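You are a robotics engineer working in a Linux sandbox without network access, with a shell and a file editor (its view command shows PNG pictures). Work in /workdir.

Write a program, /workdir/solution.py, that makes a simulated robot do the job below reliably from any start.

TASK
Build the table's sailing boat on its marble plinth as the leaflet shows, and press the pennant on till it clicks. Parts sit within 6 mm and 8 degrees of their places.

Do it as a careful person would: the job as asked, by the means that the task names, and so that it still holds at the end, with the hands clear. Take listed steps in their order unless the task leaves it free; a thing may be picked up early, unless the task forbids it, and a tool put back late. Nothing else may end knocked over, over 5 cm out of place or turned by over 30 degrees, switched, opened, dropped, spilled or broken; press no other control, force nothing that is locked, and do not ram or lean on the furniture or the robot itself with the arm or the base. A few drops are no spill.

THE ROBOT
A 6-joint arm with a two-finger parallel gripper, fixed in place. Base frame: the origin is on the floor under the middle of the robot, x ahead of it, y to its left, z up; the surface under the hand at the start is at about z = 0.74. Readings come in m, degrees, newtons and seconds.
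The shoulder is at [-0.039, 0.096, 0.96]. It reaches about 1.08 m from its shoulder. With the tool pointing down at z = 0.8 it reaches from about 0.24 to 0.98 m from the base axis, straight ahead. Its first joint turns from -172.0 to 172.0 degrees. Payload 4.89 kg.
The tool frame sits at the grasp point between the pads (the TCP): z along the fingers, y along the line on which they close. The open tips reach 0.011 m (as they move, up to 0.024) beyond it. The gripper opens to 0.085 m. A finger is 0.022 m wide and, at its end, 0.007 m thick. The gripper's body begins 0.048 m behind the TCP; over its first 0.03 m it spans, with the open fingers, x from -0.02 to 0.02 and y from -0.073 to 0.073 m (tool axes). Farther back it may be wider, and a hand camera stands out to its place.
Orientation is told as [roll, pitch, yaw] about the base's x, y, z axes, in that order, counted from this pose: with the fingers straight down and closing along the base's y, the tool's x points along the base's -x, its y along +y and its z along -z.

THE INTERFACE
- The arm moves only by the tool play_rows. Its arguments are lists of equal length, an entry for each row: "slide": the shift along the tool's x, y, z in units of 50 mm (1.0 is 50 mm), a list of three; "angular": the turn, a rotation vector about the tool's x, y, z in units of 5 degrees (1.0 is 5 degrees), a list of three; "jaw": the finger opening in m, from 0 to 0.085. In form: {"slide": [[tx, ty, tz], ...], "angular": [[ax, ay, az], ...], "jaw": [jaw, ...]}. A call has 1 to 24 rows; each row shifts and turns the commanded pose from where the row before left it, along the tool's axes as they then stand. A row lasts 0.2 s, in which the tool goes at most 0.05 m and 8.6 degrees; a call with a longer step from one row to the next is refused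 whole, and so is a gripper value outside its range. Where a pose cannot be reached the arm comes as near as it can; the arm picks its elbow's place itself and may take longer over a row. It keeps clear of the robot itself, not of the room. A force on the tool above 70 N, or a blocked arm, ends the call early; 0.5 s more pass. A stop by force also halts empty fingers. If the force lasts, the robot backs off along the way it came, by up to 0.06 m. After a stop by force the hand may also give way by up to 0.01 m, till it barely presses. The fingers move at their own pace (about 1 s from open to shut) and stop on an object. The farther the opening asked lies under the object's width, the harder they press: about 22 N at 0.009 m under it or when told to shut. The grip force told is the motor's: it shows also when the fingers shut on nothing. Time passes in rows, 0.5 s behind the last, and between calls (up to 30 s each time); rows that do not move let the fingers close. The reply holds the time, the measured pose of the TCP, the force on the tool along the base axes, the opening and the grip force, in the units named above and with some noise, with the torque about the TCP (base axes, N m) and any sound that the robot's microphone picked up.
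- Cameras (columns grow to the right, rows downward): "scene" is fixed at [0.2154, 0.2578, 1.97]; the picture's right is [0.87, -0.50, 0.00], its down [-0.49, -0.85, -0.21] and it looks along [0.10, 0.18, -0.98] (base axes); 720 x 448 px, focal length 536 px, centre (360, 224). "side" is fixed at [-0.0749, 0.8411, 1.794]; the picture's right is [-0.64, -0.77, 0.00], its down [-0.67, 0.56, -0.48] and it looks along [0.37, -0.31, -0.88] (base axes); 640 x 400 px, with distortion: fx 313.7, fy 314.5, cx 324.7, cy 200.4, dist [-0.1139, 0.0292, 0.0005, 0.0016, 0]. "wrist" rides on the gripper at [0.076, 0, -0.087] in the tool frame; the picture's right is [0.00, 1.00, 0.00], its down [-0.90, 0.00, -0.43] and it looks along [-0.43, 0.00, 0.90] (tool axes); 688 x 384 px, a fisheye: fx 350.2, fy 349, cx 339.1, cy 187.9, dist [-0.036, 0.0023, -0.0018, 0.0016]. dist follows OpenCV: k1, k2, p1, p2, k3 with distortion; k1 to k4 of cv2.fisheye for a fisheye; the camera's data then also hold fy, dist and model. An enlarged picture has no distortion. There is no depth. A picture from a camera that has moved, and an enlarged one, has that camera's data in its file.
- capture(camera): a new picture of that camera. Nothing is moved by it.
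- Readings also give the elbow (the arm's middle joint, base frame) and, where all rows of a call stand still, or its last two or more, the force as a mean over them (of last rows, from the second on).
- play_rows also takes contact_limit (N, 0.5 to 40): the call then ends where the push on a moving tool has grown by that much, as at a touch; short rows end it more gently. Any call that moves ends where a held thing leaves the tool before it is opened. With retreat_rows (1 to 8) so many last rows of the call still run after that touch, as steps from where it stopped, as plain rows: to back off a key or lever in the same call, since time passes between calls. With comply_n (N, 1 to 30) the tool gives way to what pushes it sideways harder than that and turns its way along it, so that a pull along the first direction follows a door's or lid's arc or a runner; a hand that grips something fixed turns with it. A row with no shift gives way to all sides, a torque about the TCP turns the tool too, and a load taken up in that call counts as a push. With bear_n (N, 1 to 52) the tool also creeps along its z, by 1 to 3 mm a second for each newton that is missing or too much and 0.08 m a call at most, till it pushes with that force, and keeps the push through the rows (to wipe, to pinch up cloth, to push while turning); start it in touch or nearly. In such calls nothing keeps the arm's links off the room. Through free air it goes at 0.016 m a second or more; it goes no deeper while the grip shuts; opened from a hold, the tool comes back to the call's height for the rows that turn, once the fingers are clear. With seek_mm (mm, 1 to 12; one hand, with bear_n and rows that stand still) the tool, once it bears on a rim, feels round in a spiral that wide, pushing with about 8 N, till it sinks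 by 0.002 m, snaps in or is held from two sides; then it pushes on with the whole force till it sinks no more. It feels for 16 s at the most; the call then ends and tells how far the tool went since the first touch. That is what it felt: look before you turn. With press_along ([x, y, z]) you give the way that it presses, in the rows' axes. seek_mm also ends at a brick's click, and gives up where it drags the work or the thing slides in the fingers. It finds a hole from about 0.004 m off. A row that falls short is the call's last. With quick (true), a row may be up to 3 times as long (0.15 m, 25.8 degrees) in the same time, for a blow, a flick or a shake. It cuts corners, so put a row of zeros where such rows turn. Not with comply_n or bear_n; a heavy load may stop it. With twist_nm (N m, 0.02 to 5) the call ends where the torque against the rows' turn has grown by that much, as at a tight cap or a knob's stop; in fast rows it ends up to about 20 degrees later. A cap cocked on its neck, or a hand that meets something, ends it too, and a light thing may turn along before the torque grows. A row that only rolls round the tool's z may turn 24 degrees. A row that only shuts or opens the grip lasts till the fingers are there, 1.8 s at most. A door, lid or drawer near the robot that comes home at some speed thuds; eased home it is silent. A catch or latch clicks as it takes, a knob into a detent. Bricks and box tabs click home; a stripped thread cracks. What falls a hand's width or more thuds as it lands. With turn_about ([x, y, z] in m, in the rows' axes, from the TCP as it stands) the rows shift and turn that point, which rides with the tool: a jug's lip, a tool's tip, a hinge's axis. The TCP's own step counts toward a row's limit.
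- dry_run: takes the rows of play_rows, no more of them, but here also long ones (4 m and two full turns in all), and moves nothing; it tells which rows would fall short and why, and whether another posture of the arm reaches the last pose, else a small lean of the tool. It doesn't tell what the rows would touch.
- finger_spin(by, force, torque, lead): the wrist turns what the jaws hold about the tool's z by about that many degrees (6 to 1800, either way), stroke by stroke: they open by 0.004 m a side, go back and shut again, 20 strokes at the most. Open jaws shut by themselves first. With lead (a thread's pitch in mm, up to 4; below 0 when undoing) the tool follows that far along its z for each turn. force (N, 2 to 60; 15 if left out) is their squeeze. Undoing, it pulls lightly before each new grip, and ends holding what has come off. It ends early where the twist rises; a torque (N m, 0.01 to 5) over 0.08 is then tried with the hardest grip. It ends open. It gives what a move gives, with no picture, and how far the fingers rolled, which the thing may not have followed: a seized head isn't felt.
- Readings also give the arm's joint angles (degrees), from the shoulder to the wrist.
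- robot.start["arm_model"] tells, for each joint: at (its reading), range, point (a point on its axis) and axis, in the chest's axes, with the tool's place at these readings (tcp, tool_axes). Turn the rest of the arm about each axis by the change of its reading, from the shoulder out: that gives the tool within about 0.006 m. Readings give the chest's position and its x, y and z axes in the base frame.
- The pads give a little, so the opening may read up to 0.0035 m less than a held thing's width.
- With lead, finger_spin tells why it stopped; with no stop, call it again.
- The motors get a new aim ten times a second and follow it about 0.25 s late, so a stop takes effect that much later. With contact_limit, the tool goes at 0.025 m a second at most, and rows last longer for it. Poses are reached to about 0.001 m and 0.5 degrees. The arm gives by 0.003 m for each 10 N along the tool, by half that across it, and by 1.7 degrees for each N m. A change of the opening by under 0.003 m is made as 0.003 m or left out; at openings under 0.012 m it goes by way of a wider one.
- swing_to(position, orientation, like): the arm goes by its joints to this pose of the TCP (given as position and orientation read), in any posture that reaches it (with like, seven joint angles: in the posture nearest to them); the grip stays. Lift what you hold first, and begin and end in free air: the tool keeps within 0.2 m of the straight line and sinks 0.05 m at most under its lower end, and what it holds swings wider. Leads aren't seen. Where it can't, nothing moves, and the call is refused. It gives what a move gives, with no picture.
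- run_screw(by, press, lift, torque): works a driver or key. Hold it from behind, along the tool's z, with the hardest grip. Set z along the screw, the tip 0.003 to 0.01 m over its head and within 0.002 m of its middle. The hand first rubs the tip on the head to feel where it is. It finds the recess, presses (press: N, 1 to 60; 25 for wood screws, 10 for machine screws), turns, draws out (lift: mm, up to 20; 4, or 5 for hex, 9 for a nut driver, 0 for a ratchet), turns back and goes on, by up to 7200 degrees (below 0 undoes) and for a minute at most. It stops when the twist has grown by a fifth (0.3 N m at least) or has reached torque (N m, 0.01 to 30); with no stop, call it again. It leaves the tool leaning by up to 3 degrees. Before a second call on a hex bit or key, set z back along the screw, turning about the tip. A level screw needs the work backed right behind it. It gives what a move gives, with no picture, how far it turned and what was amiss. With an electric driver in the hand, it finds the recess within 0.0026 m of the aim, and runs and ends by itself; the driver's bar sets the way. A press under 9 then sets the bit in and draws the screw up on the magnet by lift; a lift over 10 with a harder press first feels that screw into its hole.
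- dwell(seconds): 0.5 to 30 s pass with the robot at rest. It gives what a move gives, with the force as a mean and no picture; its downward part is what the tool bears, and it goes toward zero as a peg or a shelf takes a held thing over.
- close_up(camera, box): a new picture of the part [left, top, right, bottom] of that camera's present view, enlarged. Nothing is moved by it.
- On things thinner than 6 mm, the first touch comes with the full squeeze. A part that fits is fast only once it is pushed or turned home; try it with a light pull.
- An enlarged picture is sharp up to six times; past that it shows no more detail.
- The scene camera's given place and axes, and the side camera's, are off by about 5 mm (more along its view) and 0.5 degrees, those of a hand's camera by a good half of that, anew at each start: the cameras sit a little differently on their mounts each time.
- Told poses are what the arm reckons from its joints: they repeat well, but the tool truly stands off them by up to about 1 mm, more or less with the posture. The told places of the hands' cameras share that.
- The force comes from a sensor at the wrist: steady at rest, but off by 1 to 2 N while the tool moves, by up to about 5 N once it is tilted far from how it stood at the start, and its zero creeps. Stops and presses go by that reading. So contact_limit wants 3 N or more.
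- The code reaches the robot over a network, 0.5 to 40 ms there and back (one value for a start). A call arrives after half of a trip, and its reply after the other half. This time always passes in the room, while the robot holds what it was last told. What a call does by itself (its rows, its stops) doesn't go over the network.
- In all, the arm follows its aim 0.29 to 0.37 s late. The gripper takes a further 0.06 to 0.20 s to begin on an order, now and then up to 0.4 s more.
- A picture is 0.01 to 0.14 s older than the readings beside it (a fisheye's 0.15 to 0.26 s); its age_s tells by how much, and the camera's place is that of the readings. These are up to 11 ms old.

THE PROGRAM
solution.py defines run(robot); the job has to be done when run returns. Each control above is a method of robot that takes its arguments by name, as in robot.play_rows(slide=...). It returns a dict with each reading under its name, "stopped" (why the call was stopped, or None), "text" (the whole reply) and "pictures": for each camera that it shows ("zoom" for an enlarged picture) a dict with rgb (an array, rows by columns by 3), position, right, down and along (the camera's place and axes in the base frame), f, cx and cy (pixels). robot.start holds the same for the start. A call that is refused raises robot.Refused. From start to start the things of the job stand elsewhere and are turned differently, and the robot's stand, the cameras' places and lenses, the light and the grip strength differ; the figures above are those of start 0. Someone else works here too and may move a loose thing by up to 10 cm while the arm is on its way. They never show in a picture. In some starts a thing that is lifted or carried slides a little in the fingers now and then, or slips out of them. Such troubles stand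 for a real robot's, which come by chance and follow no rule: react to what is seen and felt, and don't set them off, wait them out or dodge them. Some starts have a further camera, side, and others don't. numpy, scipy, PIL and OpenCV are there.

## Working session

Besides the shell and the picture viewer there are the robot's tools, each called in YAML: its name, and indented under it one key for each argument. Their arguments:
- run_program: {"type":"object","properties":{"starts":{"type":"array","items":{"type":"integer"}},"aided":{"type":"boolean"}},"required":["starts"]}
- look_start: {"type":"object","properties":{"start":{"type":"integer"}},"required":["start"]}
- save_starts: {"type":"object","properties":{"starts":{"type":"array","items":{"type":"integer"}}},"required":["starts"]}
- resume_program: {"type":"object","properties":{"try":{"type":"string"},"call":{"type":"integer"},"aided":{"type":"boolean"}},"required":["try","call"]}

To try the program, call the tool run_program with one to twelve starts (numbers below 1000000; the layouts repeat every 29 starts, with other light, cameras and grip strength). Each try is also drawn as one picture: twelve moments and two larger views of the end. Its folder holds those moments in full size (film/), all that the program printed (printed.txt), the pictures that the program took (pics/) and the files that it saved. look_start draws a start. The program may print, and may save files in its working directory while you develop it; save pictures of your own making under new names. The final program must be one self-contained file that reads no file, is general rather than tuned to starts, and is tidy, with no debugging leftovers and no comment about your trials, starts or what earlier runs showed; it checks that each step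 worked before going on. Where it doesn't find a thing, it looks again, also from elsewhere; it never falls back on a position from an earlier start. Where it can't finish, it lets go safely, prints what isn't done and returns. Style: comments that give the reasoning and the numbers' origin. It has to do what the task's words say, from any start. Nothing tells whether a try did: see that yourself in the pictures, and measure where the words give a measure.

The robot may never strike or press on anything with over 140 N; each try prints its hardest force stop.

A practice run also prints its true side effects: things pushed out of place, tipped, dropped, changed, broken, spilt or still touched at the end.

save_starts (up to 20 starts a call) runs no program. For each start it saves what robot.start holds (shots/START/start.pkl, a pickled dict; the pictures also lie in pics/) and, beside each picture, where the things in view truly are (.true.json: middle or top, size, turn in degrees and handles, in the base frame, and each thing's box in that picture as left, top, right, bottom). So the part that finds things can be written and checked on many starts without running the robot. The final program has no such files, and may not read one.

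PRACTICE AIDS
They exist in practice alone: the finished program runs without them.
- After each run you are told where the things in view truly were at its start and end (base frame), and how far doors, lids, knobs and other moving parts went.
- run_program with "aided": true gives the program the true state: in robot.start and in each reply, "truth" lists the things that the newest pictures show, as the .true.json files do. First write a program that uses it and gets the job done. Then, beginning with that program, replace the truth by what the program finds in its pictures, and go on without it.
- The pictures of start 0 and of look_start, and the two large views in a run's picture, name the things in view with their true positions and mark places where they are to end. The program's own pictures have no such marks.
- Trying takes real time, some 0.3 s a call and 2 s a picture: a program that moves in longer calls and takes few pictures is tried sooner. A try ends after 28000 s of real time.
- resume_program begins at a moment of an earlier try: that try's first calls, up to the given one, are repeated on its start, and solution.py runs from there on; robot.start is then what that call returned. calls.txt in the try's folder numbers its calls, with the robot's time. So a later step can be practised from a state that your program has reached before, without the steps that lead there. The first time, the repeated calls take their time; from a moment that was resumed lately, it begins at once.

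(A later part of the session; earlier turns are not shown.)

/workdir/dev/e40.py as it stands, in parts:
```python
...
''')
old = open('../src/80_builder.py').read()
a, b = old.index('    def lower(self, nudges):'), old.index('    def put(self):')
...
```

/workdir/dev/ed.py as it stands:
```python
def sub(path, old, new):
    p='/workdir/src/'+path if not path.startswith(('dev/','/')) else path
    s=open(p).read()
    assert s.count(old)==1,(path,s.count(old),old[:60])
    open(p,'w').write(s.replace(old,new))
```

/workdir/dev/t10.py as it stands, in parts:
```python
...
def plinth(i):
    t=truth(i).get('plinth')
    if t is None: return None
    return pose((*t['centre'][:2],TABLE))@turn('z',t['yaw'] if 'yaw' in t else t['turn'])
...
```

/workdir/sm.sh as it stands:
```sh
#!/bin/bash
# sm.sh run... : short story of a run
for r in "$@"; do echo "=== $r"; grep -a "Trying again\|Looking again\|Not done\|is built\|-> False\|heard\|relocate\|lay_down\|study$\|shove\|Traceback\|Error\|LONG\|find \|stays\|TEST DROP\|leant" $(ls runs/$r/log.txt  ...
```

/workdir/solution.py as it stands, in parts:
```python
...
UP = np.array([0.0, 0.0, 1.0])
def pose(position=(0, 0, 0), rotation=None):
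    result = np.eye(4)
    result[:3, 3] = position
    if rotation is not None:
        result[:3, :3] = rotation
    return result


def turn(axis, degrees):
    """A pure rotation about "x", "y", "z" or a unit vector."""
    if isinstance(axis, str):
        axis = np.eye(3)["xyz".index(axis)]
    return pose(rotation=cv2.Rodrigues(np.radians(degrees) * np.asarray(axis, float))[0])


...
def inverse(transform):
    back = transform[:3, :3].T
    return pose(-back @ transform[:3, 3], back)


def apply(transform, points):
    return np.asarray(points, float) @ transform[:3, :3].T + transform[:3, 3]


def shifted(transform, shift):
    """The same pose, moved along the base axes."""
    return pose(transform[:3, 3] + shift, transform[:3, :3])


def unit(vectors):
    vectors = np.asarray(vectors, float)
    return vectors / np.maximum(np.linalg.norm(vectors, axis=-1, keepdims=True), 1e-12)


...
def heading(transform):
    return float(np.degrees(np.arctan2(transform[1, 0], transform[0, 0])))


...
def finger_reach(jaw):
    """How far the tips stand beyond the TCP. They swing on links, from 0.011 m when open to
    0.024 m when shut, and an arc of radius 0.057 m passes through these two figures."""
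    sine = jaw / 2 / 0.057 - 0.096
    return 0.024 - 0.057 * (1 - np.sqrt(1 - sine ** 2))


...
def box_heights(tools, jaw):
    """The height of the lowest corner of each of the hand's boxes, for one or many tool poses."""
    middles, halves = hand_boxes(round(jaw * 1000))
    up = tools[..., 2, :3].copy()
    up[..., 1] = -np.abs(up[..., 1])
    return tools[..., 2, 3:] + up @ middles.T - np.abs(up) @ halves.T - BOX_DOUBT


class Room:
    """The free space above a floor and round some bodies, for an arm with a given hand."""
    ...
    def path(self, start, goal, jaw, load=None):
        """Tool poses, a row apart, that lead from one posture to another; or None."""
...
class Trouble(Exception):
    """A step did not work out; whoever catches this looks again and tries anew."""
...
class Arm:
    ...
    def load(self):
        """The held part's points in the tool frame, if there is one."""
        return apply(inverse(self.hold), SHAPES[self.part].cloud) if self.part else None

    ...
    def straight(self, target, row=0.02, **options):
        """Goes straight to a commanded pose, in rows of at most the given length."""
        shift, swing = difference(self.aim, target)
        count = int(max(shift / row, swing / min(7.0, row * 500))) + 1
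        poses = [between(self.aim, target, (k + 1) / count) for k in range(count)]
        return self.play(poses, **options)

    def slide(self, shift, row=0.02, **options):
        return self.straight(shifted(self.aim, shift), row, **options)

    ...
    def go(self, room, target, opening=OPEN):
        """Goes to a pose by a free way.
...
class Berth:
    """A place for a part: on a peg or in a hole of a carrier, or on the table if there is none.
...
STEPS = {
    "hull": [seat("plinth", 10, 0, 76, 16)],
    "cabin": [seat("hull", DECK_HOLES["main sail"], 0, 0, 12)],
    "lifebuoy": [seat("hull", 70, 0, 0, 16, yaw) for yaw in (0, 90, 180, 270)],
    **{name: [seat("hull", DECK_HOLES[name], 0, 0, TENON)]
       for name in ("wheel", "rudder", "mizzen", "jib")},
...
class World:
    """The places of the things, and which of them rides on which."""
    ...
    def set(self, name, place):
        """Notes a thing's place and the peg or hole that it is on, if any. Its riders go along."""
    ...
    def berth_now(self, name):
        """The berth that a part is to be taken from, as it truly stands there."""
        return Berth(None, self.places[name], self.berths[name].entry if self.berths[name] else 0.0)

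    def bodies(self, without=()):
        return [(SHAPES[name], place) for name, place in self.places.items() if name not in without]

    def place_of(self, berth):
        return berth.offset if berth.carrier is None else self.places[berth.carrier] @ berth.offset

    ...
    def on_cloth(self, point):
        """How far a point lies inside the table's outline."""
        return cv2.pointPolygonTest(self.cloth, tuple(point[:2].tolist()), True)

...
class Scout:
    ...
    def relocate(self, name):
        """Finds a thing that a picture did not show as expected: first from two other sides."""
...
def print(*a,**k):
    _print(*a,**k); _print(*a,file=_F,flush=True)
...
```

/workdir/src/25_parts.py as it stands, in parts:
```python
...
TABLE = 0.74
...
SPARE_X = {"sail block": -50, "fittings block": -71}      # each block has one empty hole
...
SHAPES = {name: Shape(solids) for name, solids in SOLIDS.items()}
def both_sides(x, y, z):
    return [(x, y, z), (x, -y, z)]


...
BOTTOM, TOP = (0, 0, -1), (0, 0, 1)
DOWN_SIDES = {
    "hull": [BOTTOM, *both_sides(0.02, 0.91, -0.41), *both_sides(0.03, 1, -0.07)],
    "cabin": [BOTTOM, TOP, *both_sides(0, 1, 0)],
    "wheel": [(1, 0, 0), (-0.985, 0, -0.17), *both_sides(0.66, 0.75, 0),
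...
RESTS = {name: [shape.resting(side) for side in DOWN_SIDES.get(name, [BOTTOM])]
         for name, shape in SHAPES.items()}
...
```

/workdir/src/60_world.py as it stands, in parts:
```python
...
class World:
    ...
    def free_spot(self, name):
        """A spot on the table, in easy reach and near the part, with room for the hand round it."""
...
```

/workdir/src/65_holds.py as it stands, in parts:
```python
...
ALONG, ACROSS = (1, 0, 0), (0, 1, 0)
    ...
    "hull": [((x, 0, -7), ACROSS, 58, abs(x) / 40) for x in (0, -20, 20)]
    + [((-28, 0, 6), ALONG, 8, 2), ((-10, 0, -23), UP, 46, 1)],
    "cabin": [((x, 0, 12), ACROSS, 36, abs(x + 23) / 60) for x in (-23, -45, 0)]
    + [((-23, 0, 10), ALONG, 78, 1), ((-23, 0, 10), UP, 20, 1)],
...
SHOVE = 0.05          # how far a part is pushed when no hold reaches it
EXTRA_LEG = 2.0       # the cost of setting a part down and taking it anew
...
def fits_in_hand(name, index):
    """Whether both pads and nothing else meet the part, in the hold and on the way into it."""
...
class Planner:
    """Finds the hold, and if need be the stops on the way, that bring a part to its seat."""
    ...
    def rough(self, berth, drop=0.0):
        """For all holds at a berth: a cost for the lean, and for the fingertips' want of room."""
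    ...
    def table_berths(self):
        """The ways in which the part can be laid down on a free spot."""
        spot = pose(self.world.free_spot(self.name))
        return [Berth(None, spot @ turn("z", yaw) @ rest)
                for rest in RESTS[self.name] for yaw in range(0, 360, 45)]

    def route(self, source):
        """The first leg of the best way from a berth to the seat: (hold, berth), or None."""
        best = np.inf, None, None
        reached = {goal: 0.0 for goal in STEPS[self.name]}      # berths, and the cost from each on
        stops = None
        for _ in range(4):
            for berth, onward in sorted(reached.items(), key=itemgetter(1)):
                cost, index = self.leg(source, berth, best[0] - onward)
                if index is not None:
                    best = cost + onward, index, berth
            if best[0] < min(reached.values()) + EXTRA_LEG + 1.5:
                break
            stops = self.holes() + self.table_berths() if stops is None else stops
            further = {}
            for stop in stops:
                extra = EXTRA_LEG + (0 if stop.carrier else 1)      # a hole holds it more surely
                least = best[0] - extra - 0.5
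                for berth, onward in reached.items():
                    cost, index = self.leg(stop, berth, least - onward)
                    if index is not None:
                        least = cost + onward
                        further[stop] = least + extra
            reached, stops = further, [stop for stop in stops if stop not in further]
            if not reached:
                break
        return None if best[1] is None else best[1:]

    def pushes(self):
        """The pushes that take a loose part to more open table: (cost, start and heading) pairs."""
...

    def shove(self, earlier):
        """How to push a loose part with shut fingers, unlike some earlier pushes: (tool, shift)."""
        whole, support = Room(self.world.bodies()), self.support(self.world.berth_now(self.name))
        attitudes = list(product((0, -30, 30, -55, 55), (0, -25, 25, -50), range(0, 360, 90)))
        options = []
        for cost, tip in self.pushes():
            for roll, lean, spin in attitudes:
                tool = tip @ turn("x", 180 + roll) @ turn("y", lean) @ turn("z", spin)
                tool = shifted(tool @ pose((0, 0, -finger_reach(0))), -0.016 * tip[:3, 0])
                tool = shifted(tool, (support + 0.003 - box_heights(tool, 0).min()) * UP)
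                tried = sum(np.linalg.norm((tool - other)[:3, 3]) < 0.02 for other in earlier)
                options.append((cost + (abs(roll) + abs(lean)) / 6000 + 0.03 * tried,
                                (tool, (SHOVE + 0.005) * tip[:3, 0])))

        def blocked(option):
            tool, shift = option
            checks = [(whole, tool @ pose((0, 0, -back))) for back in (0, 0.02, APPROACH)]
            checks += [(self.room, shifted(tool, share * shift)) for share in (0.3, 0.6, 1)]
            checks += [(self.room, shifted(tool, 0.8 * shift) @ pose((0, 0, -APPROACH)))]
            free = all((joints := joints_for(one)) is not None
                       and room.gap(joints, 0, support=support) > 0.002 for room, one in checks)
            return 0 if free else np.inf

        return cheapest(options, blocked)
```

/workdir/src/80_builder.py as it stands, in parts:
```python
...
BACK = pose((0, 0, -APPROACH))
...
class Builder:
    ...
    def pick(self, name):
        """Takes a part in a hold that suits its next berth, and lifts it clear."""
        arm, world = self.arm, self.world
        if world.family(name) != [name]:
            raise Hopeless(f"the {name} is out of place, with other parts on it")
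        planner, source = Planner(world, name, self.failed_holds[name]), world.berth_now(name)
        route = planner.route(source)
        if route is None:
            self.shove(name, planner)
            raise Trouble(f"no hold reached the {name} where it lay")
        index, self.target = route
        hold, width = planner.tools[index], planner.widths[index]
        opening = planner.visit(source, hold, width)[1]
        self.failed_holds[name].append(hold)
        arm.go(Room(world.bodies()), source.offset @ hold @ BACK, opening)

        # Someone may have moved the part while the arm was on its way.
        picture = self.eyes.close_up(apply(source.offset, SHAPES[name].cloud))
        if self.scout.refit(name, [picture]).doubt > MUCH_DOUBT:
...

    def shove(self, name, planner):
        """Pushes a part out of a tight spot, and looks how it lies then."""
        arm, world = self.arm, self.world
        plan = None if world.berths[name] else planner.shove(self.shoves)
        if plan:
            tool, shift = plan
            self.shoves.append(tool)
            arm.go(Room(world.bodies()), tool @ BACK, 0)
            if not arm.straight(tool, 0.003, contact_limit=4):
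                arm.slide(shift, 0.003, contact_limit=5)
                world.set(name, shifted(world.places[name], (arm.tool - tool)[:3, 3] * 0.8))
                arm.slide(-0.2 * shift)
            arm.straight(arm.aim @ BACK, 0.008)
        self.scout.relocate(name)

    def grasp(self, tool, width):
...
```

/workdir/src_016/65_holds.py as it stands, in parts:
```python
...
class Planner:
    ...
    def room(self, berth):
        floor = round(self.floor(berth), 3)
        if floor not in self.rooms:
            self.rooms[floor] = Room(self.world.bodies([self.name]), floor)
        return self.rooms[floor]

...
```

```bash
cd /workdir && cat src/20_shapes.py src/30_hand.py src/50_room.py; cat build.sh; cat dev/hooks.py
```

```text
# --------------------------------------------------------------------------- shapes
# Every thing is a union of painted convex solids, given by their corners in millimetres.

# The paints' median colours in pictures that are balanced so that the cloth has its colour.
PAINTS = {
    "table": (112, 150, 118), "wood": (181, 148, 94), "pine": (199, 177, 112),
    "brass": (174, 143, 76), "hole": (57, 62, 57), "blue": (102, 160, 185),
    "navy": (84, 115, 125), "red": (175, 103, 80), "orange": (180, 115, 84),
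    "white": (238, 249, 214), "marble": (213, 223, 187), "hand": (44, 50, 46),
}
PAINT = {name: index for index, name in enumerate(PAINTS)}


def box(x, y, z):
    return np.array([(a, b, c) for a in x for b in y for c in z], float)


def rounded_box(x, y, z, radius):
    """A box whose edges are rounded, with three facets to the quarter circle."""
    core = box(*[(low + radius, high - radius) for low, high in (x, y, z)])
    side, slant = radius, radius * np.sqrt(0.5)
    bumps = np.array([(side, 0, 0), (0, side, 0), (0, 0, side), (slant, slant, 0),
                      (slant, 0, slant), (0, slant, slant)])
    outward = np.sign(core - core.mean(0))
    return (core[:, None] + outward[:, None] * bumps).reshape(-1, 3)


def lathe(profile, x=0.0, sides=20):
    """An upright round solid at the given x, from (z, radius) pairs."""
    angles = np.arange(sides) * 2 * np.pi / sides
    return np.array([(x + r * np.cos(a), r * np.sin(a), z) for z, r in profile for a in angles])


def rod(start, end, radius, sides=12):
    start, end = np.array(start, float), np.array(end, float)
    along = unit(end - start)
    first = unit(np.cross(along, (0.3, 1.0, 0.0) if abs(along[1]) < 0.9 else (1.0, 0.0, 0.0)))
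    angles = np.arange(sides)[:, None] * 2 * np.pi / sides
    ring = radius * (np.cos(angles) * first + np.sin(angles) * np.cross(along, first))
    return np.vstack([start + ring, end + ring])


def plate(outline, thickness):
    """A flat piece in the boat's middle plane, from (x, z) corners."""
    return np.array([(x, y, z) for x, z in outline for y in (-thickness / 2, thickness / 2)])


def ring_pieces(radius, tube, count, sides=12):
    """A torus round z, as convex pieces."""
    around = np.arange(sides) * 2 * np.pi / sides
    reach, height = radius + tube * np.cos(around), tube * np.sin(around)
    cuts = [np.c_[reach * np.cos(a), reach * np.sin(a), height]
            for a in np.arange(count + 1) * 2 * np.pi / count]
    return [np.vstack(pair) for pair in zip(cuts, cuts[1:])]


def square_hole(x, y, z, width):
    """The mouth of a hole, as a dark patch that stands a hair above the surface."""
    return box((x - width / 2, x + width / 2), (y - width / 2, y + width / 2), (z + 0.01, z + 0.04))


def round_hole(x, z, radius):
    return lathe([(z + 0.01, radius), (z + 0.04, radius)], x)


class Shape:
    """Painted convex solids, with what is needed to cast rays and to draw outlines."""

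    def __init__(self, solids):
        corners, planes, edges, self.first_plane = [], [], [], []
        corner_count = plane_count = 0
        for number, (points, _) in enumerate(solids):
            hull = ConvexHull(points / 1000)
            _, kept, face = np.unique(np.round(hull.equations, 5) + 0.0, axis=0,
                                      return_index=True, return_inverse=True)
            face = face.ravel() + plane_count
            for one, triangle in enumerate(hull.simplices):
                for opposite, other in enumerate(hull.neighbors[one]):
                    if face[one] < face[other]:
                        ends = np.delete(triangle, opposite) + corner_count
                        edges.append((*ends, face[one], face[other], number))
            self.first_plane.append(plane_count)
            corners.append(hull.points)
            planes.append(hull.equations[kept])
            corner_count += len(points)
            plane_count += len(kept)
        self.solids = corners
        self.first_corner = np.cumsum([0] + [len(points) for points in corners[:-1]])
        self.corners = np.vstack(corners)
        self.planes = np.vstack(planes)
        self.edges = np.array(edges)
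        self.paints = np.array([PAINT[paint] for _, paint in solids])
        self.low, self.high = self.corners.min(0), self.corners.max(0)
        self.middle = (self.low + self.high) / 2
        self.radius = float(np.linalg.norm(self.corners - self.middle, axis=1).max())

    def cast(self, origin, rays):
        """For unit rays in the shape's frame: how far each goes, and which solid it meets."""
        reach, solid = np.full(len(rays), np.inf), np.zeros(len(rays), int)
        to_middle = self.middle - origin
        near = np.flatnonzero(to_middle @ to_middle - (rays @ to_middle) ** 2 < self.radius ** 2)
        gap = -(self.planes[:, :3] @ origin + self.planes[:, 3])
        for begin in range(0, len(near), 2000):
            chosen = near[begin:begin + 2000]
            slope = rays[chosen] @ self.planes[:, :3].T
            slope[slope == 0] = 1e-12
            meets = gap / slope
            enter = np.maximum.reduceat(np.where(slope < 0, meets, -np.inf), self.first_plane, 1)
            leave = np.minimum.reduceat(np.where(slope > 0, meets, np.inf), self.first_plane, 1)
            enter[(enter >= leave) | (enter < 0)] = np.inf
            reach[chosen], solid[chosen] = enter.min(1), enter.argmin(1)
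        return reach, solid

    def rim(self, eye):
        """The edges that bound each solid as seen from a point in the shape's frame."""
        facing = self.planes[:, :3] @ eye + self.planes[:, 3] > 0
        return self.edges[facing[self.edges[:, 2]] != facing[self.edges[:, 3]]]

    def resting(self, down):
        """The pose on z = 0 in which the given direction of the shape points down."""
        rotation = tipping(down, -UP)
        x, y, _ = apply(rotation, self.middle)
        return shifted(rotation, (-x, -y, -apply(rotation, self.corners)[:, 2].min()))

    @cached_property
    def cloud(self):
        """Points on the outside, about 3 mm apart (more on large things), for clearances."""
        return self.surface(max(0.003, self.radius / 35))

    @cached_property
    def fine_cloud(self):
        return self.surface(max(0.001, self.radius / 130))

    def surface(self, spacing):
        found = []
        for points in self.solids:
            for a, b, c in points[ConvexHull(points).simplices]:
                steps = int(np.linalg.norm([b - a, c - a, c - b], axis=1).max() / spacing) + 1
                i, j = np.triu_indices(steps + 1)
                found.append(a + np.outer(i, b - a) / steps + np.outer(j - i, c - a) / steps)
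        found = np.vstack(found)
        return found[np.unique(np.round(found / spacing), axis=0, return_index=True)[1]]


# --------------------------------------------------------------------------- the hand and the arm

def finger_reach(jaw):
    """How far the tips stand beyond the TCP. They swing on links, from 0.011 m when open to
    0.024 m when shut, and an arc of radius 0.057 m passes through these two figures."""
    sine = jaw / 2 / 0.057 - 0.096
    return 0.024 - 0.057 * (1 - np.sqrt(1 - sine ** 2))


@lru_cache(maxsize=None)
def hand_shape(jaw_mm):
    """The hand as its camera sees it, a little too large, to mask what it hides."""
    half, tip = jaw_mm / 2, finger_reach(jaw_mm / 1000) * 1000
    solids = [box((-39, 39), (-40, 40), (-140, -62))]
    finger = [box((-12.5, 12.5), (half - 0.5, half + 9), (tip - 40, tip + 1.5)),
              np.vstack([box((-15, 15), (half + 4, half + 14), (tip - 20,)),
                         box((-16, 16), (half - 2, half + 32), (tip - 58, tip - 40))]),
              np.vstack([box((-21, 21), (half - 2, half + 14), (tip - 46, tip - 34)),
                         box((-21, 21), (4, 22), (-85, -70))]),
              np.vstack([box((-15, 15), (half + 15, half + 33), (tip - 58, tip - 42)),
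                         box((-15, 15), (30, 70), (-100, -80))])]
    solids += [points * (1, side, 1) for side in (-1, 1) for points in finger]
    return Shape([(points, "hand") for points in solids])


# --------------------------------------------------------------------------- keeping clear

FAR = 0.04        # gaps wider than this need not be known


def hand_gap(points, jaw, not_for_tips=None):
    """How near points, given in the tool frame, come to the hand."""
    middles, halves = (array.astype(np.float32) for array in hand_boxes(round(jaw * 1000)))
    x, y, z = points.T
    near = ((z < 0.024 + FAR) & (z > -0.15 - FAR) & (np.abs(x - 0.023) < 0.081 + FAR)
            & (np.abs(y) < 0.074 + FAR))
    points = points[near]
    points[:, 1] = np.abs(points[:, 1])
    outside = np.maximum(np.abs(points[:, None] - middles) - halves, 0)
    squares = np.einsum("pbk,pbk->pb", outside, outside)
    if not_for_tips is not None:
        squares[not_for_tips[near], :TIP_BOXES] = 1
    return float((np.sqrt(squares.min(0, initial=1)) - BOX_DOUBT).min())


def box_heights(tools, jaw):
    """The height of the lowest corner of each of the hand's boxes, for one or many tool poses."""
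    middles, halves = hand_boxes(round(jaw * 1000))
    up = tools[..., 2, :3].copy()
    up[..., 1] = -np.abs(up[..., 1])
    return tools[..., 2, 3:] + up @ middles.T - np.abs(up) @ halves.T - BOX_DOUBT


class Room:
    """The free space above a floor and round some bodies, for an arm with a given hand."""

    def __init__(self, bodies, floor=TABLE):
        points = np.vstack([np.zeros(3), *[apply(place, shape.cloud) for shape, place in bodies]])
        self.points, self.floor = points.astype(np.float32), floor
        self.tree = cKDTree(points, balanced_tree=False, compact_nodes=False)

    def gap(self, joints, jaw, load=None, support=None):
        """The least gap left by the arm, the hand, and a load given as points in the tool frame.

        The fingertips have to come very near to what a part stands on. If the height of that
        support is given, it is for the caller to keep them above it.
        """
        tool, links = posture(joints)
        balls, radii = arm_balls(links)
        frame = tool.astype(np.float32)
        gaps = [FAR, hand_gap((self.points - frame[:3, 3]) @ frame[:3, :3], jaw,
                              support and self.points[:, 2] < support + 0.001)]
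        away = np.minimum(self.tree.query(balls, distance_upper_bound=0.11)[0], balls[:, 2] - TABLE)
        gaps.append((away - radii).min())
        # The camera stands out far enough to meet the forearm.
        lens = apply(tool, CAMERA[:3, 3])
        gaps.append(np.linalg.norm(balls[:sum(LINK_BALLS[:5])] - lens, axis=1).min() - 0.08)
        gaps.append(box_heights(tool, jaw)[TIP_BOXES if support else 0:].min() - self.floor)
        if load is not None:
            points = apply(tool, load)
            gaps += [self.tree.query(points, distance_upper_bound=FAR)[0].min() - 0.001,
                     points[:, 2].min() - self.floor]
        return min(gaps)

    def finger_gap(self, joints, first, second):
        """The least gap while empty fingers go from one opening to another."""
        return min(self.gap(joints, jaw) for jaw in np.linspace(first, second, 5))

    def path(self, start, goal, jaw, load=None):
        """Tool poses, a row apart, that lead from one posture to another; or None."""
        rows = self.plain_path(start, goal, jaw, load)
        if rows is None:
            out, back = (self.way_out(joints, jaw, load) for joints in (start, goal))
            if out and back:
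                middle = self.plain_path(joints_for(out[-1]), joints_for(back[-1]), jaw, load)
                rows = middle and out + middle + back[::-1]
        return rows

    def way_out(self, joints, jaw, load):
        """Tool poses that lead from under or between things into the open; None if there is no way.

        The search spreads where there is most room, in steps too short to jump over anything.
        """
        tool, gap = posture(joints)[0], self.gap(joints, jaw, load)
        least = min(gap - 0.0005, 0.001)
        trails, queue = {(0, 0, 0): [tool]}, [(0.0, gap, (0, 0, 0))]
        while queue and len(trails) < 5000:
            _, gap, cell = heappop(queue)
            if gap > 0.02:
                return trails[cell]
            for step in (*np.eye(3, dtype=int), *-np.eye(3, dtype=int)):
                near = tuple(cell + step)
                if near not in trails:
                    trails[near] = trails[cell] + [shifted(tool, 0.004 * np.array(near))]
                    joints = joints_for(trails[near][-1])
                    if joints is not None and (gap := self.gap(joints, jaw, load)) > least:
                        onward = np.linalg.norm(near) + near[2]       # outward and upward first
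                        heappush(queue, (-gap - 0.0001 * onward, gap, near))
        return None

    def plain_path(self, start, goal, jaw, load):
        """A way that is straight in the joints, if need be between postures right above its ends.

        Near an end it may be as tight as the end itself is.
        """
        ends = [(posture(joints)[0], self.gap(joints, jaw, load)) for joints in (start, goal)]
        lever = 0.12 if load is None else max(0.12, np.linalg.norm(load, axis=1).max())

        def apart(first, second):
            shift, swing = difference(first, second)
            return shift + np.radians(swing) * lever

        @lru_cache(maxsize=None)
        def leg(first, second, straight, margin):
            corners, change = (posture(first)[0], posture(second)[0]), np.subtract(second, first)

            def pose_at(share):
                return between(*corners, share) if straight else posture(first + change * share)[0]

            rows, share, tool, joints = [], 0.0, corners[0], first
            while share < 1 and first != second:
                gap = self.gap(joints, jaw, load)
                funnels = [own - 0.001 + min(0.08, 8 * margin) * apart(tool, end)
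                           for end, own in ends]
                if gap < min(margin, *funnels):
                    return None
                # Rows are shorter where it is tight, and within their 0.05 m and 8.6 degrees.
                probe, stride = pose_at(share + 0.01), 2.2 * max(gap, 0.002) ** 1.15
                shift, swing = difference(tool, probe)
                pace = max(shift / 0.043, swing / 7.5, apart(tool, probe) / stride)
                share = min(1.0, share + 0.01 / max(pace, 1e-6))
                tool = pose_at(share)
                joints = joints_for(tool) if straight else first + change * share
                if joints is None:
                    return None
                rows.append(tool)
            return rows + rows[-1:]       # a rest keeps the corner sharp

        ways = [[(tuple(first), tuple(second), straight) for first, second, straight
                 in ((start, out, True), (out, back, False), (back, goal, True))]
                for out, back in product(lifted(start), lifted(goal))]
        ways.sort(key=lambda way: sum(travel(first, second) for first, second, _ in way))
        for margin, way in product((0.025, 0.012, 0.005), ways):
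            if all(leg(*one, margin) is not None for one in (way[-1], *way)):
                return [row for one in way for row in leg(*one, margin)][:-1] or [ends[1][0]]
        return None


def travel(first, second):
    """Roughly how many metres the hand goes from one posture to another."""
    levers = 0.6, 0.6, 0.45, 0.25, 0.25, 0.12       # about how far the hand is from each joint
    return float(np.linalg.norm(np.radians(np.subtract(second, first)) * levers))


def lifted(joints):
    """A posture, and others above it or behind its tool, drawn in where they are out of reach."""
    tool = posture(joints)[0]
    upright = pose(tool[:3, 3]) @ tipping(tool[:3, 2], -UP) @ pose(rotation=tool[:3, :3])
    inward = unit((SHOULDER - tool[:3, 3]) * (1, 1, 0))
    wanted = [shifted(tool, height * UP) for height in (0.04, 0.09, 0.16, 0.25)]
    wanted += [tool @ pose((0, 0, -0.08)), shifted(tool, 0.1 * inward + 0.04 * UP)]
    wanted += [shifted(upright, height * UP) for height in (0.15, 0.3)]
    found = [joints]
    for one in wanted:
        options = (joints_for(shifted(one, inward * way)) for way in np.arange(0, 0.4, 0.03))
        found += islice((option for option in options if option is not None), 1)
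    return found


#!/bin/bash
# build.sh            -> final solution.py
# build.sh dev [state.pkl] -> with logging hooks (and a resumed world)
cd /workdir
cat src/*.py > solution.py
if [ "$1" = dev ]; then
  cat dev/hooks.py >> solution.py
  echo "DROP = [$DROP]; LAY = [$LAY]" >> solution.py
  if [ -n "$2" ]; then python -c "import pickle,sys;b=open('$2','rb').read();print('RESUME =',b);print('resume at call',pickle.loads(b)[-1],file=sys.stderr)" >> solution.py; else echo "RESUME = None" >> solution.py; fi
fi
python -c "import solution"


# ---- development hooks (not part of the final program)
import time as _time, pickle as _pickle, traceback as _tb
np.set_printoptions(precision=2, suppress=True, linewidth=200)
_NAMES={'boat hull':'hull','blue cabin':'cabin','red lifebuoy':'lifebuoy','steering wheel':'wheel','boat rudder':'rudder','blue mizzen sail':'mizzen','orange jib sail':'jib','white main sail':'main sail','red pennant':'pennant','marble plinth':'plinth'}
_G={'depth':0,'n':0,'call':0,'t':0.0,'truth':{},'pic':0}
_F=open('log.txt','w')
_print=print
def print(*a,**k):
    _print(*a,**k); _print(*a,file=_F,flush=True)
def _log(*a): _print(f"[{_G['call']:3d} {_G['t']:5.0f}]"+' '*_G['depth'],*a,file=_F,flush=True)
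def _name(shape): return next((n for n,s in SHAPES.items() if s is shape),'assembly')
def _d(a,b):
    s=as_step(inverse(a)@b); return f"{s[:3]*1000} {np.degrees(s[3:])}"
class _Robot:
    def __init__(s,r): s.r=r; s.start=r.start; s.Refused=r.Refused
    def __getattr__(s,k):
        def f(**kw):
            r=getattr(s.r,k)(**kw); _G['call']+=1; _G['t']=r.get('time',_G['t'])
            if k in('capture','close_up'):
                _G['pic']+=1
                for v in r['pictures'].values(): v['call']=_G['call']
            for t in r.get('truth',[]):
                n=_NAMES.get(t['name'],t['name']); o=_G['truth'].get(n); _G['truth'][n]=t
                if o and n!=_G.get('cur') and 'centre' in t and np.linalg.norm(np.subtract(t['centre'],o['centre']))>.0019:
                    _log('AUDIT moved',n,np.subtract(t['centre'],o['centre'])*1000,'since',o.get('call'),'during',_G.get('cur'))
                t['call']=_G['call']
            if k in('play_rows','dwell'):
                extra=[l for l in r['text'].split('\n') if not l.startswith(('time','position','orientation','contact_force','wrist_torque','grip_','joint','elbow','chest'))and l.strip()]
                if r['stopped'] or 'contact_limit' in kw or 'bear_n' in kw or any('sound' in l or 'hear' in l or 'click' in l or 'thud' in l for l in extra) or np.abs(r['contact_force']).max()>7:
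                    _log('.',len(kw.get('jaw',[])),kw.get('contact_limit',''),np.array(r['position'])*1000,'F',r['contact_force'],'w',r['grip_width'],' '.join(extra)[:150])
            return r
        return f
_pinit=Picture.__init__
def _pi(s,data,*a): _pinit(s,data,*a); s.call=data.get('call',0); s.jaw=a[1] if a else None
Picture.__init__=_pi
_C=open('corpus.pk','wb')
def _bodies(b): return [(_name(s),p) for s,p in b]
def _record(pictures,shape,place,spread,others,width,frame,t,new):
    import sys
    f=sys._getframe(); st=[]
    while f: st.append(f.f_code.co_name); f=f.f_back
    ps=[dict(call=p.call,camera=p.camera,play=p.play,hidden=np.packbits(p.hidden) if p.hidden.any() else None,cloth=p.cloth,jaw=p.jaw,hand=_bodies(p.hand)) for p in pictures]
    _pickle.dump(dict(n=_G['n']+1,pics=ps,name=_name(shape),place=place,spread=spread,others=_bodies(others),width=width,frame=frame,truth=t,new=new,stack=st),_C); _C.flush()
_fit=fit
def fit(pictures,shape,place,spread,others=(),width=0.004,frame=None):
    R=_fit(pictures,shape,place,spread,others,width,frame); new,q=R[:2]; n=_name(shape)
    _record(pictures,shape,place,spread,others,width,frame,_G['truth'].get(n),new)
    t=_G['truth'].get(n); e='' if t is None else f" err {(apply(new,shape.middle)-t['centre'])*1000}"
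    _G['n']+=1; _log(f"fit#{_G['n']} {n} q={q:.2f} d={R.doubt:.2f} moved {_d(place,new)}{e}")
    ims=[]
    for p in pictures:
        im=np.ascontiguousarray(p.rgb.astype(np.uint8)); o=Outline(p,shape,new,others).search(.0006)
        ok=(np.abs(o.misfit(new))<np.maximum(.0004,o.scale))&(o.weight>.3) if len(o.points) else []
        for px,g,f in zip(o.pixels,ok,o.faint): cv2.circle(im,tuple(np.round(px*8).astype(int)),8,(0,255,255) if f else (0,0,255) if g else (255,0,255),-1,cv2.LINE_AA,3)
        ims.append(cv2.resize(im,(im.shape[1]*688//im.shape[0],688)))
    cv2.imwrite(f"f{_G['n']:03d}_{n.replace(' ','')}.jpg",np.hstack(ims)[...,::-1],[1,85])
    return R
_calibrate=calibrate
def calibrate(pictures,bodies,*a):
    r=_calibrate(pictures,bodies,*a); _log('calibrate',_d(np.eye(4),r[0]),'body',_d(bodies[0][1],r[1].place),np.round(r[1][1:],2)); return r
def _wrap(cls,k):
    f=getattr(cls,k)
    def g(s,*a,**kw):
        if k=='build': _G['cur']=a[0]
        _log(k,*[x for x in a if isinstance(x,(str,tuple,float))]); _G['depth']+=1; t=_time.process_time()
        try: r=f(s,*a,**kw)
        finally: _G['depth']-=1
        if isinstance(r,(bool,np.bool_,str)): _log(k,'->',r)
        if k=='route' and r:
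            h=s.tools[r[0]]; _log('route ->',r[1].carrier,'w',s.widths[r[0]],'tcp',h[:3,3]*1000,'z',h[:3,2],f'{_time.process_time()-t:.1f}s')
        if k in('build','survey') and cls is Builder:
            _pickle.dump((s.world.places,s.world.cloth,s.eyes.wrist_fix,s.eyes.scene.camera,s.eyes.table_pixels,_G['call']),open(f"state_{a[0].replace(' ','') if a else 'survey'}{'_2' if a and a[0] in _G.setdefault('built',[]) else ''}.pkl",'wb'))
            if a: _G['built'].append(a[0])
            if a: _log('DONE',a[0],_d(s.world.place_of(s.world.berths[a[0]]),s.world.places[a[0]]),f'cpu {_time.process_time():.0f} pics',_G['pic'])
        return r
    setattr(cls,k,g)
for _c,_ks in ((Builder,'pick shove grasp study take_aim lower enter press_pennant release lay_down build survey'),(Scout,'relocate identify find measure refresh look_into_block calibrate_wrist'),(Planner,'route fallback')):
    for _k in _ks.split():
        if hasattr(_c,_k): _wrap(_c,_k)
_play=Arm.play
def _pl(s,poses,**kw):
    d=difference(s.aim,poses[0])
    if d[0]>.05 or d[1]>8.6: _log('LONG FIRST ROW',d,s.joints,s.aim[:3,3],poses[0][:3,3])
    r=_play(s,poses,**kw); d=difference(s.aim,s.tool)
    if d[0]>.002 or d[1]>1: _log('aim off',np.array(d)*(1000,1),s.joints)
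    return r
Arm.play=_pl
_feel=Arm.feel
def _fl(s):
    r=_feel(s)
    if __import__('sys')._getframe(1).f_code.co_name!='rest': _log('feel',r,s.tool[:3,3]*1000,s.width)
    return r
Arm.feel=_fl
_presence=Evidence.presence
def _pres(s,shape,place,reach=1):
    r=_presence(s,shape,place,reach); _G.setdefault('pres',[]).append(f"{_name(shape)[:4]} {r[0]:.2f}/{r[1]:.1f}"); return r
Evidence.presence=_pres
_log0=_log
def _log(*a):
    if _G.get('pres'): _log0('presence',', '.join(_G.pop('pres')))
    _log0(*a)
_study=Builder.study
def _st(s):
    if s.arm.part in LAY: LAY.remove(s.arm.part); _log('TEST LAY'); return False
    return _study(s)
Builder.study=_st
_aim=Builder.take_aim
def _ta(s,d): return _aim(s,d) and s.arm.part not in LAY
Builder.take_aim=_ta
_go=Arm.go
def _g(s,room,target,opening=OPEN):
    if s.part in DROP:
        rng=_G.setdefault('rng',np.random.default_rng(int(abs(s.tool[0,3])*1e4)+len(DROP)))
        if rng.random()<.65:
            DROP.remove(s.part); rows=room.path(s.joints,joints_for(target),s.width,s.load)
            s.play(rows[:int(len(rows)*rng.random())+1]); _log('TEST DROP',s.part,s.tool[:3,3]*1000)
            s.grip(min(OPEN,s.width+.02)); s.grip(0); s.rest(); s.check_held()
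    return _go(s,room,target,opening)
Arm.go=_g
_run=run
def run(robot):
    if RESUME:
        places,cloth,wf,sc,tp,_G['call']=_pickle.loads(RESUME)
        def survey(s):
            s.world.cloth,s.eyes.wrist_fix,s.eyes.scene.camera,s.eyes.table_pixels=cloth,wf,sc,tp
            s.scout.bow=places['plinth'][:3,0]
            for n in ['leaflet','plinth',*SPARE_X,*STEPS]:
                if n in places: s.world.set(n,places[n])
        Builder.survey=survey
        for c in ('wrist','scene'):
            if c not in robot.start.get('pictures',{}): robot.start.setdefault('pictures',{})[c]=robot.capture(camera=c)['pictures'][c]; _G['call']+=1
    try: _run(_Robot(robot))
    except Exception: print(_tb.format_exc())
    _log('end cpu',_time.process_time(),'pics',_G['pic'])
```

```bash
cd /workdir && ./sm.sh runs/042_start117 | head -60; cat runs/042_start117/printed.txt | tail -40; sed -n 55,110p runs/042_start117/calls.txt | cut -c1-160
```

```text
=== runs/042_start117
Trying again, as the hull has slipped out of the fingers.
Trying again, as the hull has slipped out of the fingers.
Trying again, as no hold reached the hull where it lay.
Not done, as the hull is nowhere to be seen. Not in place: hull, cabin, lifebuoy, wheel, rudder, mizzen, jib, main sail, pennant.
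55 113.0 s dwell
56 114.9 s play_rows
57 116.1 s play_rows
58 117.2 s dwell
59 118.6 s play_rows
60 119.6 s dwell
61 121.0 s play_rows
62 122.0 s dwell
63 122.1 s close_up
64 123.5 s play_rows
65 127.4 s play_rows
66 129.2 s play_rows
67 130.2 s dwell
68 130.3 s capture
69 137.4 s play_rows
70 138.4 s dwell
71 138.4 s close_up
72 143.2 s play_rows
73 144.3 s dwell
74 144.3 s close_up
75 150.9 s play_rows
76 151.9 s dwell
77 151.9 s close_up
78 156.8 s play_rows
79 157.8 s dwell
80 157.8 s close_up
81 162.9 s capture
82 166.4 s play_rows
83 168.8 s play_rows
84 169.9 s dwell
85 169.9 s close_up
86 170.8 s play_rows
87 173.1 s play_rows
88 174.9 s play_rows
89 175.8 s play_rows
90 176.8 s dwell
91 178.1 s play_rows
92 179.3 s play_rows
93 180.3 s dwell
94 181.8 s play_rows
95 182.8 s dwell
96 188.3 s play_rows
97 189.3 s dwell
98 189.3 s close_up
99 194.2 s play_rows
100 195.2 s dwell
101 195.3 s close_up
102 195.3 s close_up
103 205.9 s play_rows
104 207.0 s dwell
105 207.0 s close_up
106 207.0 s close_up
107 216.9 s play_rows
108 217.9 s dwell
109 217.9 s close_up
110 218.0 s close_upgrep: runs/runs/042_start117/printed.txt: No such file or directory
```

View /workdir/runs/042_start117/film.png

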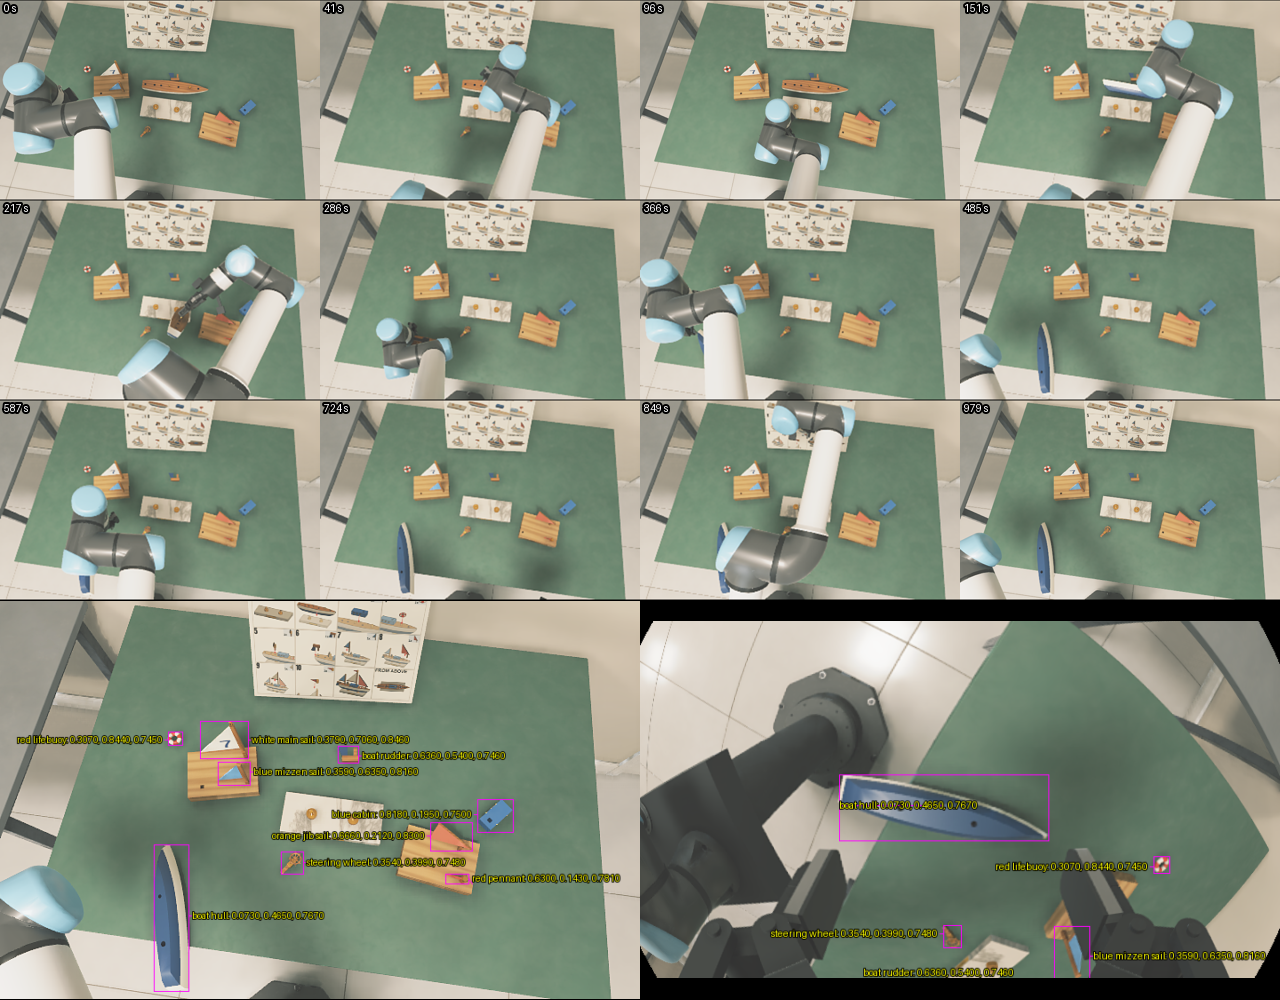

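```bash
cd /workdir && cp -r src src_bak_042 && cd dev && cat > /tmp/e1.py <<'EOF'
from ed import sub
sub('25_parts.py', '''    "hull": [BOTTOM, *both_sides(0.02, 0.91, -0.41), *both_sides(0.03, 1, -0.07)],
''', '''    "hull": [BOTTOM, *both_sides(0.02, 0.91, -0.41), *both_sides(0.03, 1, -0.07),
             *both_sides(-0.04, 0.35, 0.936)],
''')
sub('65_holds.py', '''    + [((-28, 0, 6), ALONG, 8, 2), ((-10, 0, -23), UP, 46, 1)],
''', '''    + [((-10, 0, -23), UP, 46, 1)],
''')
sub('65_holds.py', '''        """The first leg of the best way from a berth to the seat: (hold, berth), or None."""
        best = np.inf, None, None
        reached = {goal: 0.0 for goal in STEPS[self.name]}      # berths, and the cost from each on
        stops = None
        for _ in range(4):
''', '''        """The first leg of the best way from a berth to the seat: (hold, berth), or None."""
        goals = STEPS[self.name]
        if self.capsized(source.offset):      # it needs a spot with room to be rolled over
            goals = [berth for berth in self.table_berths() if self.roll(berth.offset)]
        reached = {goal: 0.0 for goal in goals}       # berths, and the cost from each one on
        best, stops = (np.inf, None, None), None
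        for _ in range(4):
''')
sub('65_holds.py', '''            if best[0] < min(reached.values()) + EXTRA_LEG + 1.5:
                break
''', '''            if not reached or best[0] < min(reached.values()) + EXTRA_LEG + 1.5:
                break
''')
sub('65_holds.py', '''            reached, stops = further, [stop for stop in stops if stop not in further]
            if not reached:
                break
''', '''            reached, stops = further, [stop for stop in stops if stop not in further]
''')
sub('65_holds.py', '''    def shove(self, earlier):
        """How to push a loose part with shut fingers, unlike some earlier pushes: (tool, shift)."""
        whole, support = Room(self.world.bodies()), self.support(self.world.berth_now(self.name))
        attitudes = list(product((0, -30, 30, -55, 55), (0, -25, 25, -50), range(0, 360, 90)))
        options = []
        for cost, tip in self.pushes():
            for roll, lean, spin in attitudes:
                tool = tip @ turn("x", 180 + roll) @ turn("y", lean) @ turn("z", spin)
                tool = shifted(tool @ pose((0, 0, -finger_reach(0))), -0.016 * tip[:3, 0])
                tool = shifted(tool, (support + 0.003 - box_heights(tool, 0).min()) * UP)
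                tried = sum(np.linalg.norm((tool - other)[:3, 3]) < 0.02 for other in earlier)
                options.append((cost + (abs(roll) + abs(lean)) / 6000 + 0.03 * tried,
                                (tool, (SHOVE + 0.005) * tip[:3, 0])))
''', '''    def shove(self, earlier):
        """How to push a loose part out of its corner, unlike some earlier pushes."""
        return self.best_push(self.world.places[self.name], self.pushes(), 0.003, earlier)

    def capsized(self, place):
        """Beyond 45 degrees, no hold on the hull serves both where it lies and on the plinth."""
        return self.name == "hull" and place[2, 2] < 0.7

    def roll(self, place):
        """How to push a capsized hull's top so that it rolls toward its keel; None if it cannot.

        It lies 58 to 64 mm high, and its deck comes to stand at 46 mm; the tips go between these.
        """
        if not self.capsized(place):
            return None
        points = apply(place, SHAPES["hull"].cloud)
        across = unit(np.cross(UP, place[:3, 0]))
        ahead = across * (-1 if across @ place[:3, 2] > 0 else 1)
        swept = [points + share * SHOVE * ahead for share in (0.5, 1)]
        if self.room.tree.query(swept)[0].min() < 0.004 or self.world.on_cloth(
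                swept[-1].mean(0)) < 0.06:
            return None
        lane = pose(place[:3, 3], np.c_[ahead, np.cross(UP, ahead), UP])      # between the pegs
        top = apply(inverse(lane), points[points[:, 2] > points[:, 2].min() + 0.05])
        tip = lane @ pose((top[np.abs(top[:, 1]) < 0.011, 0].min(initial=0.03), 0, 0))
        return self.best_push(place, [(0, tip)], 0.051)

    def best_push(self, place, pushes, height, earlier=()):
        """The best of some pushes with shut fingers at a height, as (tool, shift); or None."""
        whole = Room([*self.world.bodies([self.name]), (SHAPES[self.name], place)])
        support = self.support(Berth(None, place))
        attitudes = list(product((0, -30, 30, -55, 55), (0, -25, 25, -50), range(0, 360, 90)))
        options = []
        for cost, tip in pushes:
            for roll, lean, spin in attitudes:
                tool = tip @ turn("x", 180 + roll) @ turn("y", lean) @ turn("z", spin)
                tool = shifted(tool @ pose((0, 0, -finger_reach(0))), -0.016 * tip[:3, 0])
                tool = shifted(tool, (support + height - box_heights(tool, 0).min()) * UP)
                tried = sum(np.linalg.norm((tool - other)[:3, 3]) < 0.02 for other in earlier)
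                options.append((cost + (abs(roll) + abs(lean)) / 6000 + 0.03 * tried,
                                (tool, (SHOVE + 0.01) * tip[:3, 0])))
''')
sub('80_builder.py', '''        route = planner.route(source)
        if route is None:
            self.shove(name, planner)
            raise Trouble(f"no hold reached the {name} where it lay")
''', '''        push = planner.roll(source.offset)
        route = None if push else planner.route(source)
        if route is None:
            if not world.berths[name] and (push := push or planner.shove(self.shoves)):
                self.shove(name, *push)
            self.scout.relocate(name)
            raise Trouble(f"no hold suited the {name} as it lay")
''')
sub('80_builder.py', '''    def shove(self, name, planner):
        """Pushes a part out of a tight spot, and looks how it lies then."""
        arm, world = self.arm, self.world
        plan = None if world.berths[name] else planner.shove(self.shoves)
        if plan:
            tool, shift = plan
            self.shoves.append(tool)
            arm.go(Room(world.bodies()), tool @ BACK, 0)
            if not arm.straight(tool, 0.003, contact_limit=4):
                arm.slide(shift, 0.003, contact_limit=5)
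                world.set(name, shifted(world.places[name], (arm.tool - tool)[:3, 3] * 0.8))
                arm.slide(-0.2 * shift)
            arm.straight(arm.aim @ BACK, 0.008)
        self.scout.relocate(name)
''', '''    def shove(self, name, tool, shift):
        """Pushes a loose part with shut fingers, ready to stop if it jams."""
        arm, world = self.arm, self.world
        self.shoves.append(tool)
        arm.go(Room(world.bodies()), tool @ BACK, 0)
        if not arm.straight(tool, 0.003, contact_limit=4):
            arm.slide(shift, 0.003, contact_limit=5)
            world.set(name, shifted(world.places[name], (arm.tool - tool)[:3, 3] * 0.75))
            arm.slide(-0.2 * shift)
        arm.straight(arm.aim @ BACK, 0.008)
''')
EOF
PYTHONPATH=.:$PYTHONPATH python /tmp/e1.py && cd .. && ./build.sh && awk 'length>100' src/*.py
cat > /tmp/t1.py <<'EOF'
import sys,pickle,time
sys.path.insert(0,'/workdir')
from solution import *
np.set_printoptions(precision=1,suppress=True)
places,cloth,*_=pickle.load(open('/workdir/runs/042_start117/state_survey.pkl','rb'))
w=World(); w.cloth=cloth
for n in ['leaflet','plinth',*SPARE_X,*STEPS]: w.set(n,places[n])
h=places['hull']
for k,rest in enumerate(RESTS['hull']):
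    p=pose((*h[:2,3],TABLE))@turn('z',heading(h))@rest
    w.set('hull',p)
    t=time.time(); P=Planner(w,'hull'); r=P.roll(p)
    print(k,round(p[2,2],2),'roll',None if r is None else (apply(inverse(p),apply(r[0],(0,0,finger_reach(0))))*1000,r[1]*1000),round(time.time()-t,2))
    t=time.time(); r=P.route(w.berth_now('hull'))
    print('   route',None if r is None else (P.widths[r[0]],r[1].carrier,w.place_of(r[1])[:3,3]*1000,round(w.place_of(r[1])[2,2],2)),round(time.time()-t,2))
EOF
python /tmp/t1.py
```

```text
0 1.0 roll None 0.36
   route (np.float64(0.058), 'plinth', array([506.2, 420.3, 816. ]), np.float64(1.0)) 1.32
1 0.41 roll None 0.01
   route None 2.51
2 0.41 roll None 0.02
   route None 1.56
3 0.07 roll None 0.01
   route None 1.58
4 0.07 roll None 0.02
   route None 1.59
5 -0.94 roll None 0.01
   route None 1.57
6 -0.94 roll None 0.02
   route None 1.53
```

```bash
cd /workdir && cat >> /tmp/t1.py <<'EOF'
print('---')
P=Planner(w,'hull')
spot=w.free_spot('hull'); print(spot, w.on_cloth(spot), P.room.tree.query(spot)[0])
for b in P.table_berths()[8:24]:
    p=b.offset
    points = apply(p, SHAPES["hull"].cloud)
    across = unit(np.cross(UP, p[:3, 0]))
    ahead = across * (-1 if across @ p[:3, 2] > 0 else 1)
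    swept = [points + share * SHOVE * ahead for share in (0.5, 1)]
    print(P.room.tree.query(swept)[0].min()*1000, w.on_cloth(swept[-1].mean(0))*1000, P.roll(p) is not None, np.isfinite(P.rough(b)).sum())
p=pose((*h[:2,3],TABLE))@turn('z',heading(h))@RESTS['hull'][1]
w.set('hull',p); P=Planner(w,'hull'); s=w.berth_now('hull')
ok=[i for i in np.flatnonzero(np.isfinite(P.rough(s))) if fits_in_hand('hull',i)]
print(len(ok), set(P.widths[ok]))
EOF
python /tmp/t1.py | sed -n '/---/,$p'
```

```text
---
[0.2 0.5 0.7] 0.161255274845355 0.1838146815161478
46.48073038317347 114.42227732490312 True 369
31.85417650706505 149.93677234123 True 369
25.661583538019446 192.081487470844 True 369
31.202300613376988 216.16861980747336 True 369
50.49860565898183 183.92907475090865 True 369
20.84231737857465 141.78840986554104 True 369
82.89669492906107 117.71905206082819 True 369
59.874375549581856 106.34192988323667 True 369
52.63046379561868 161.36948978525 True 369
19.914951712156846 125.88667840071427 True 369
94.1548261101822 114.51930267260401 True 369
46.582007547345505 106.40177412345275 True 369
48.50155380659939 130.416645695918 True 369
28.181155630282987 172.49638608570712 True 369
26.233419193402465 207.99120484063053 True 369
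35.93817597575692 203.4532757875026 True 369
0 set()
```

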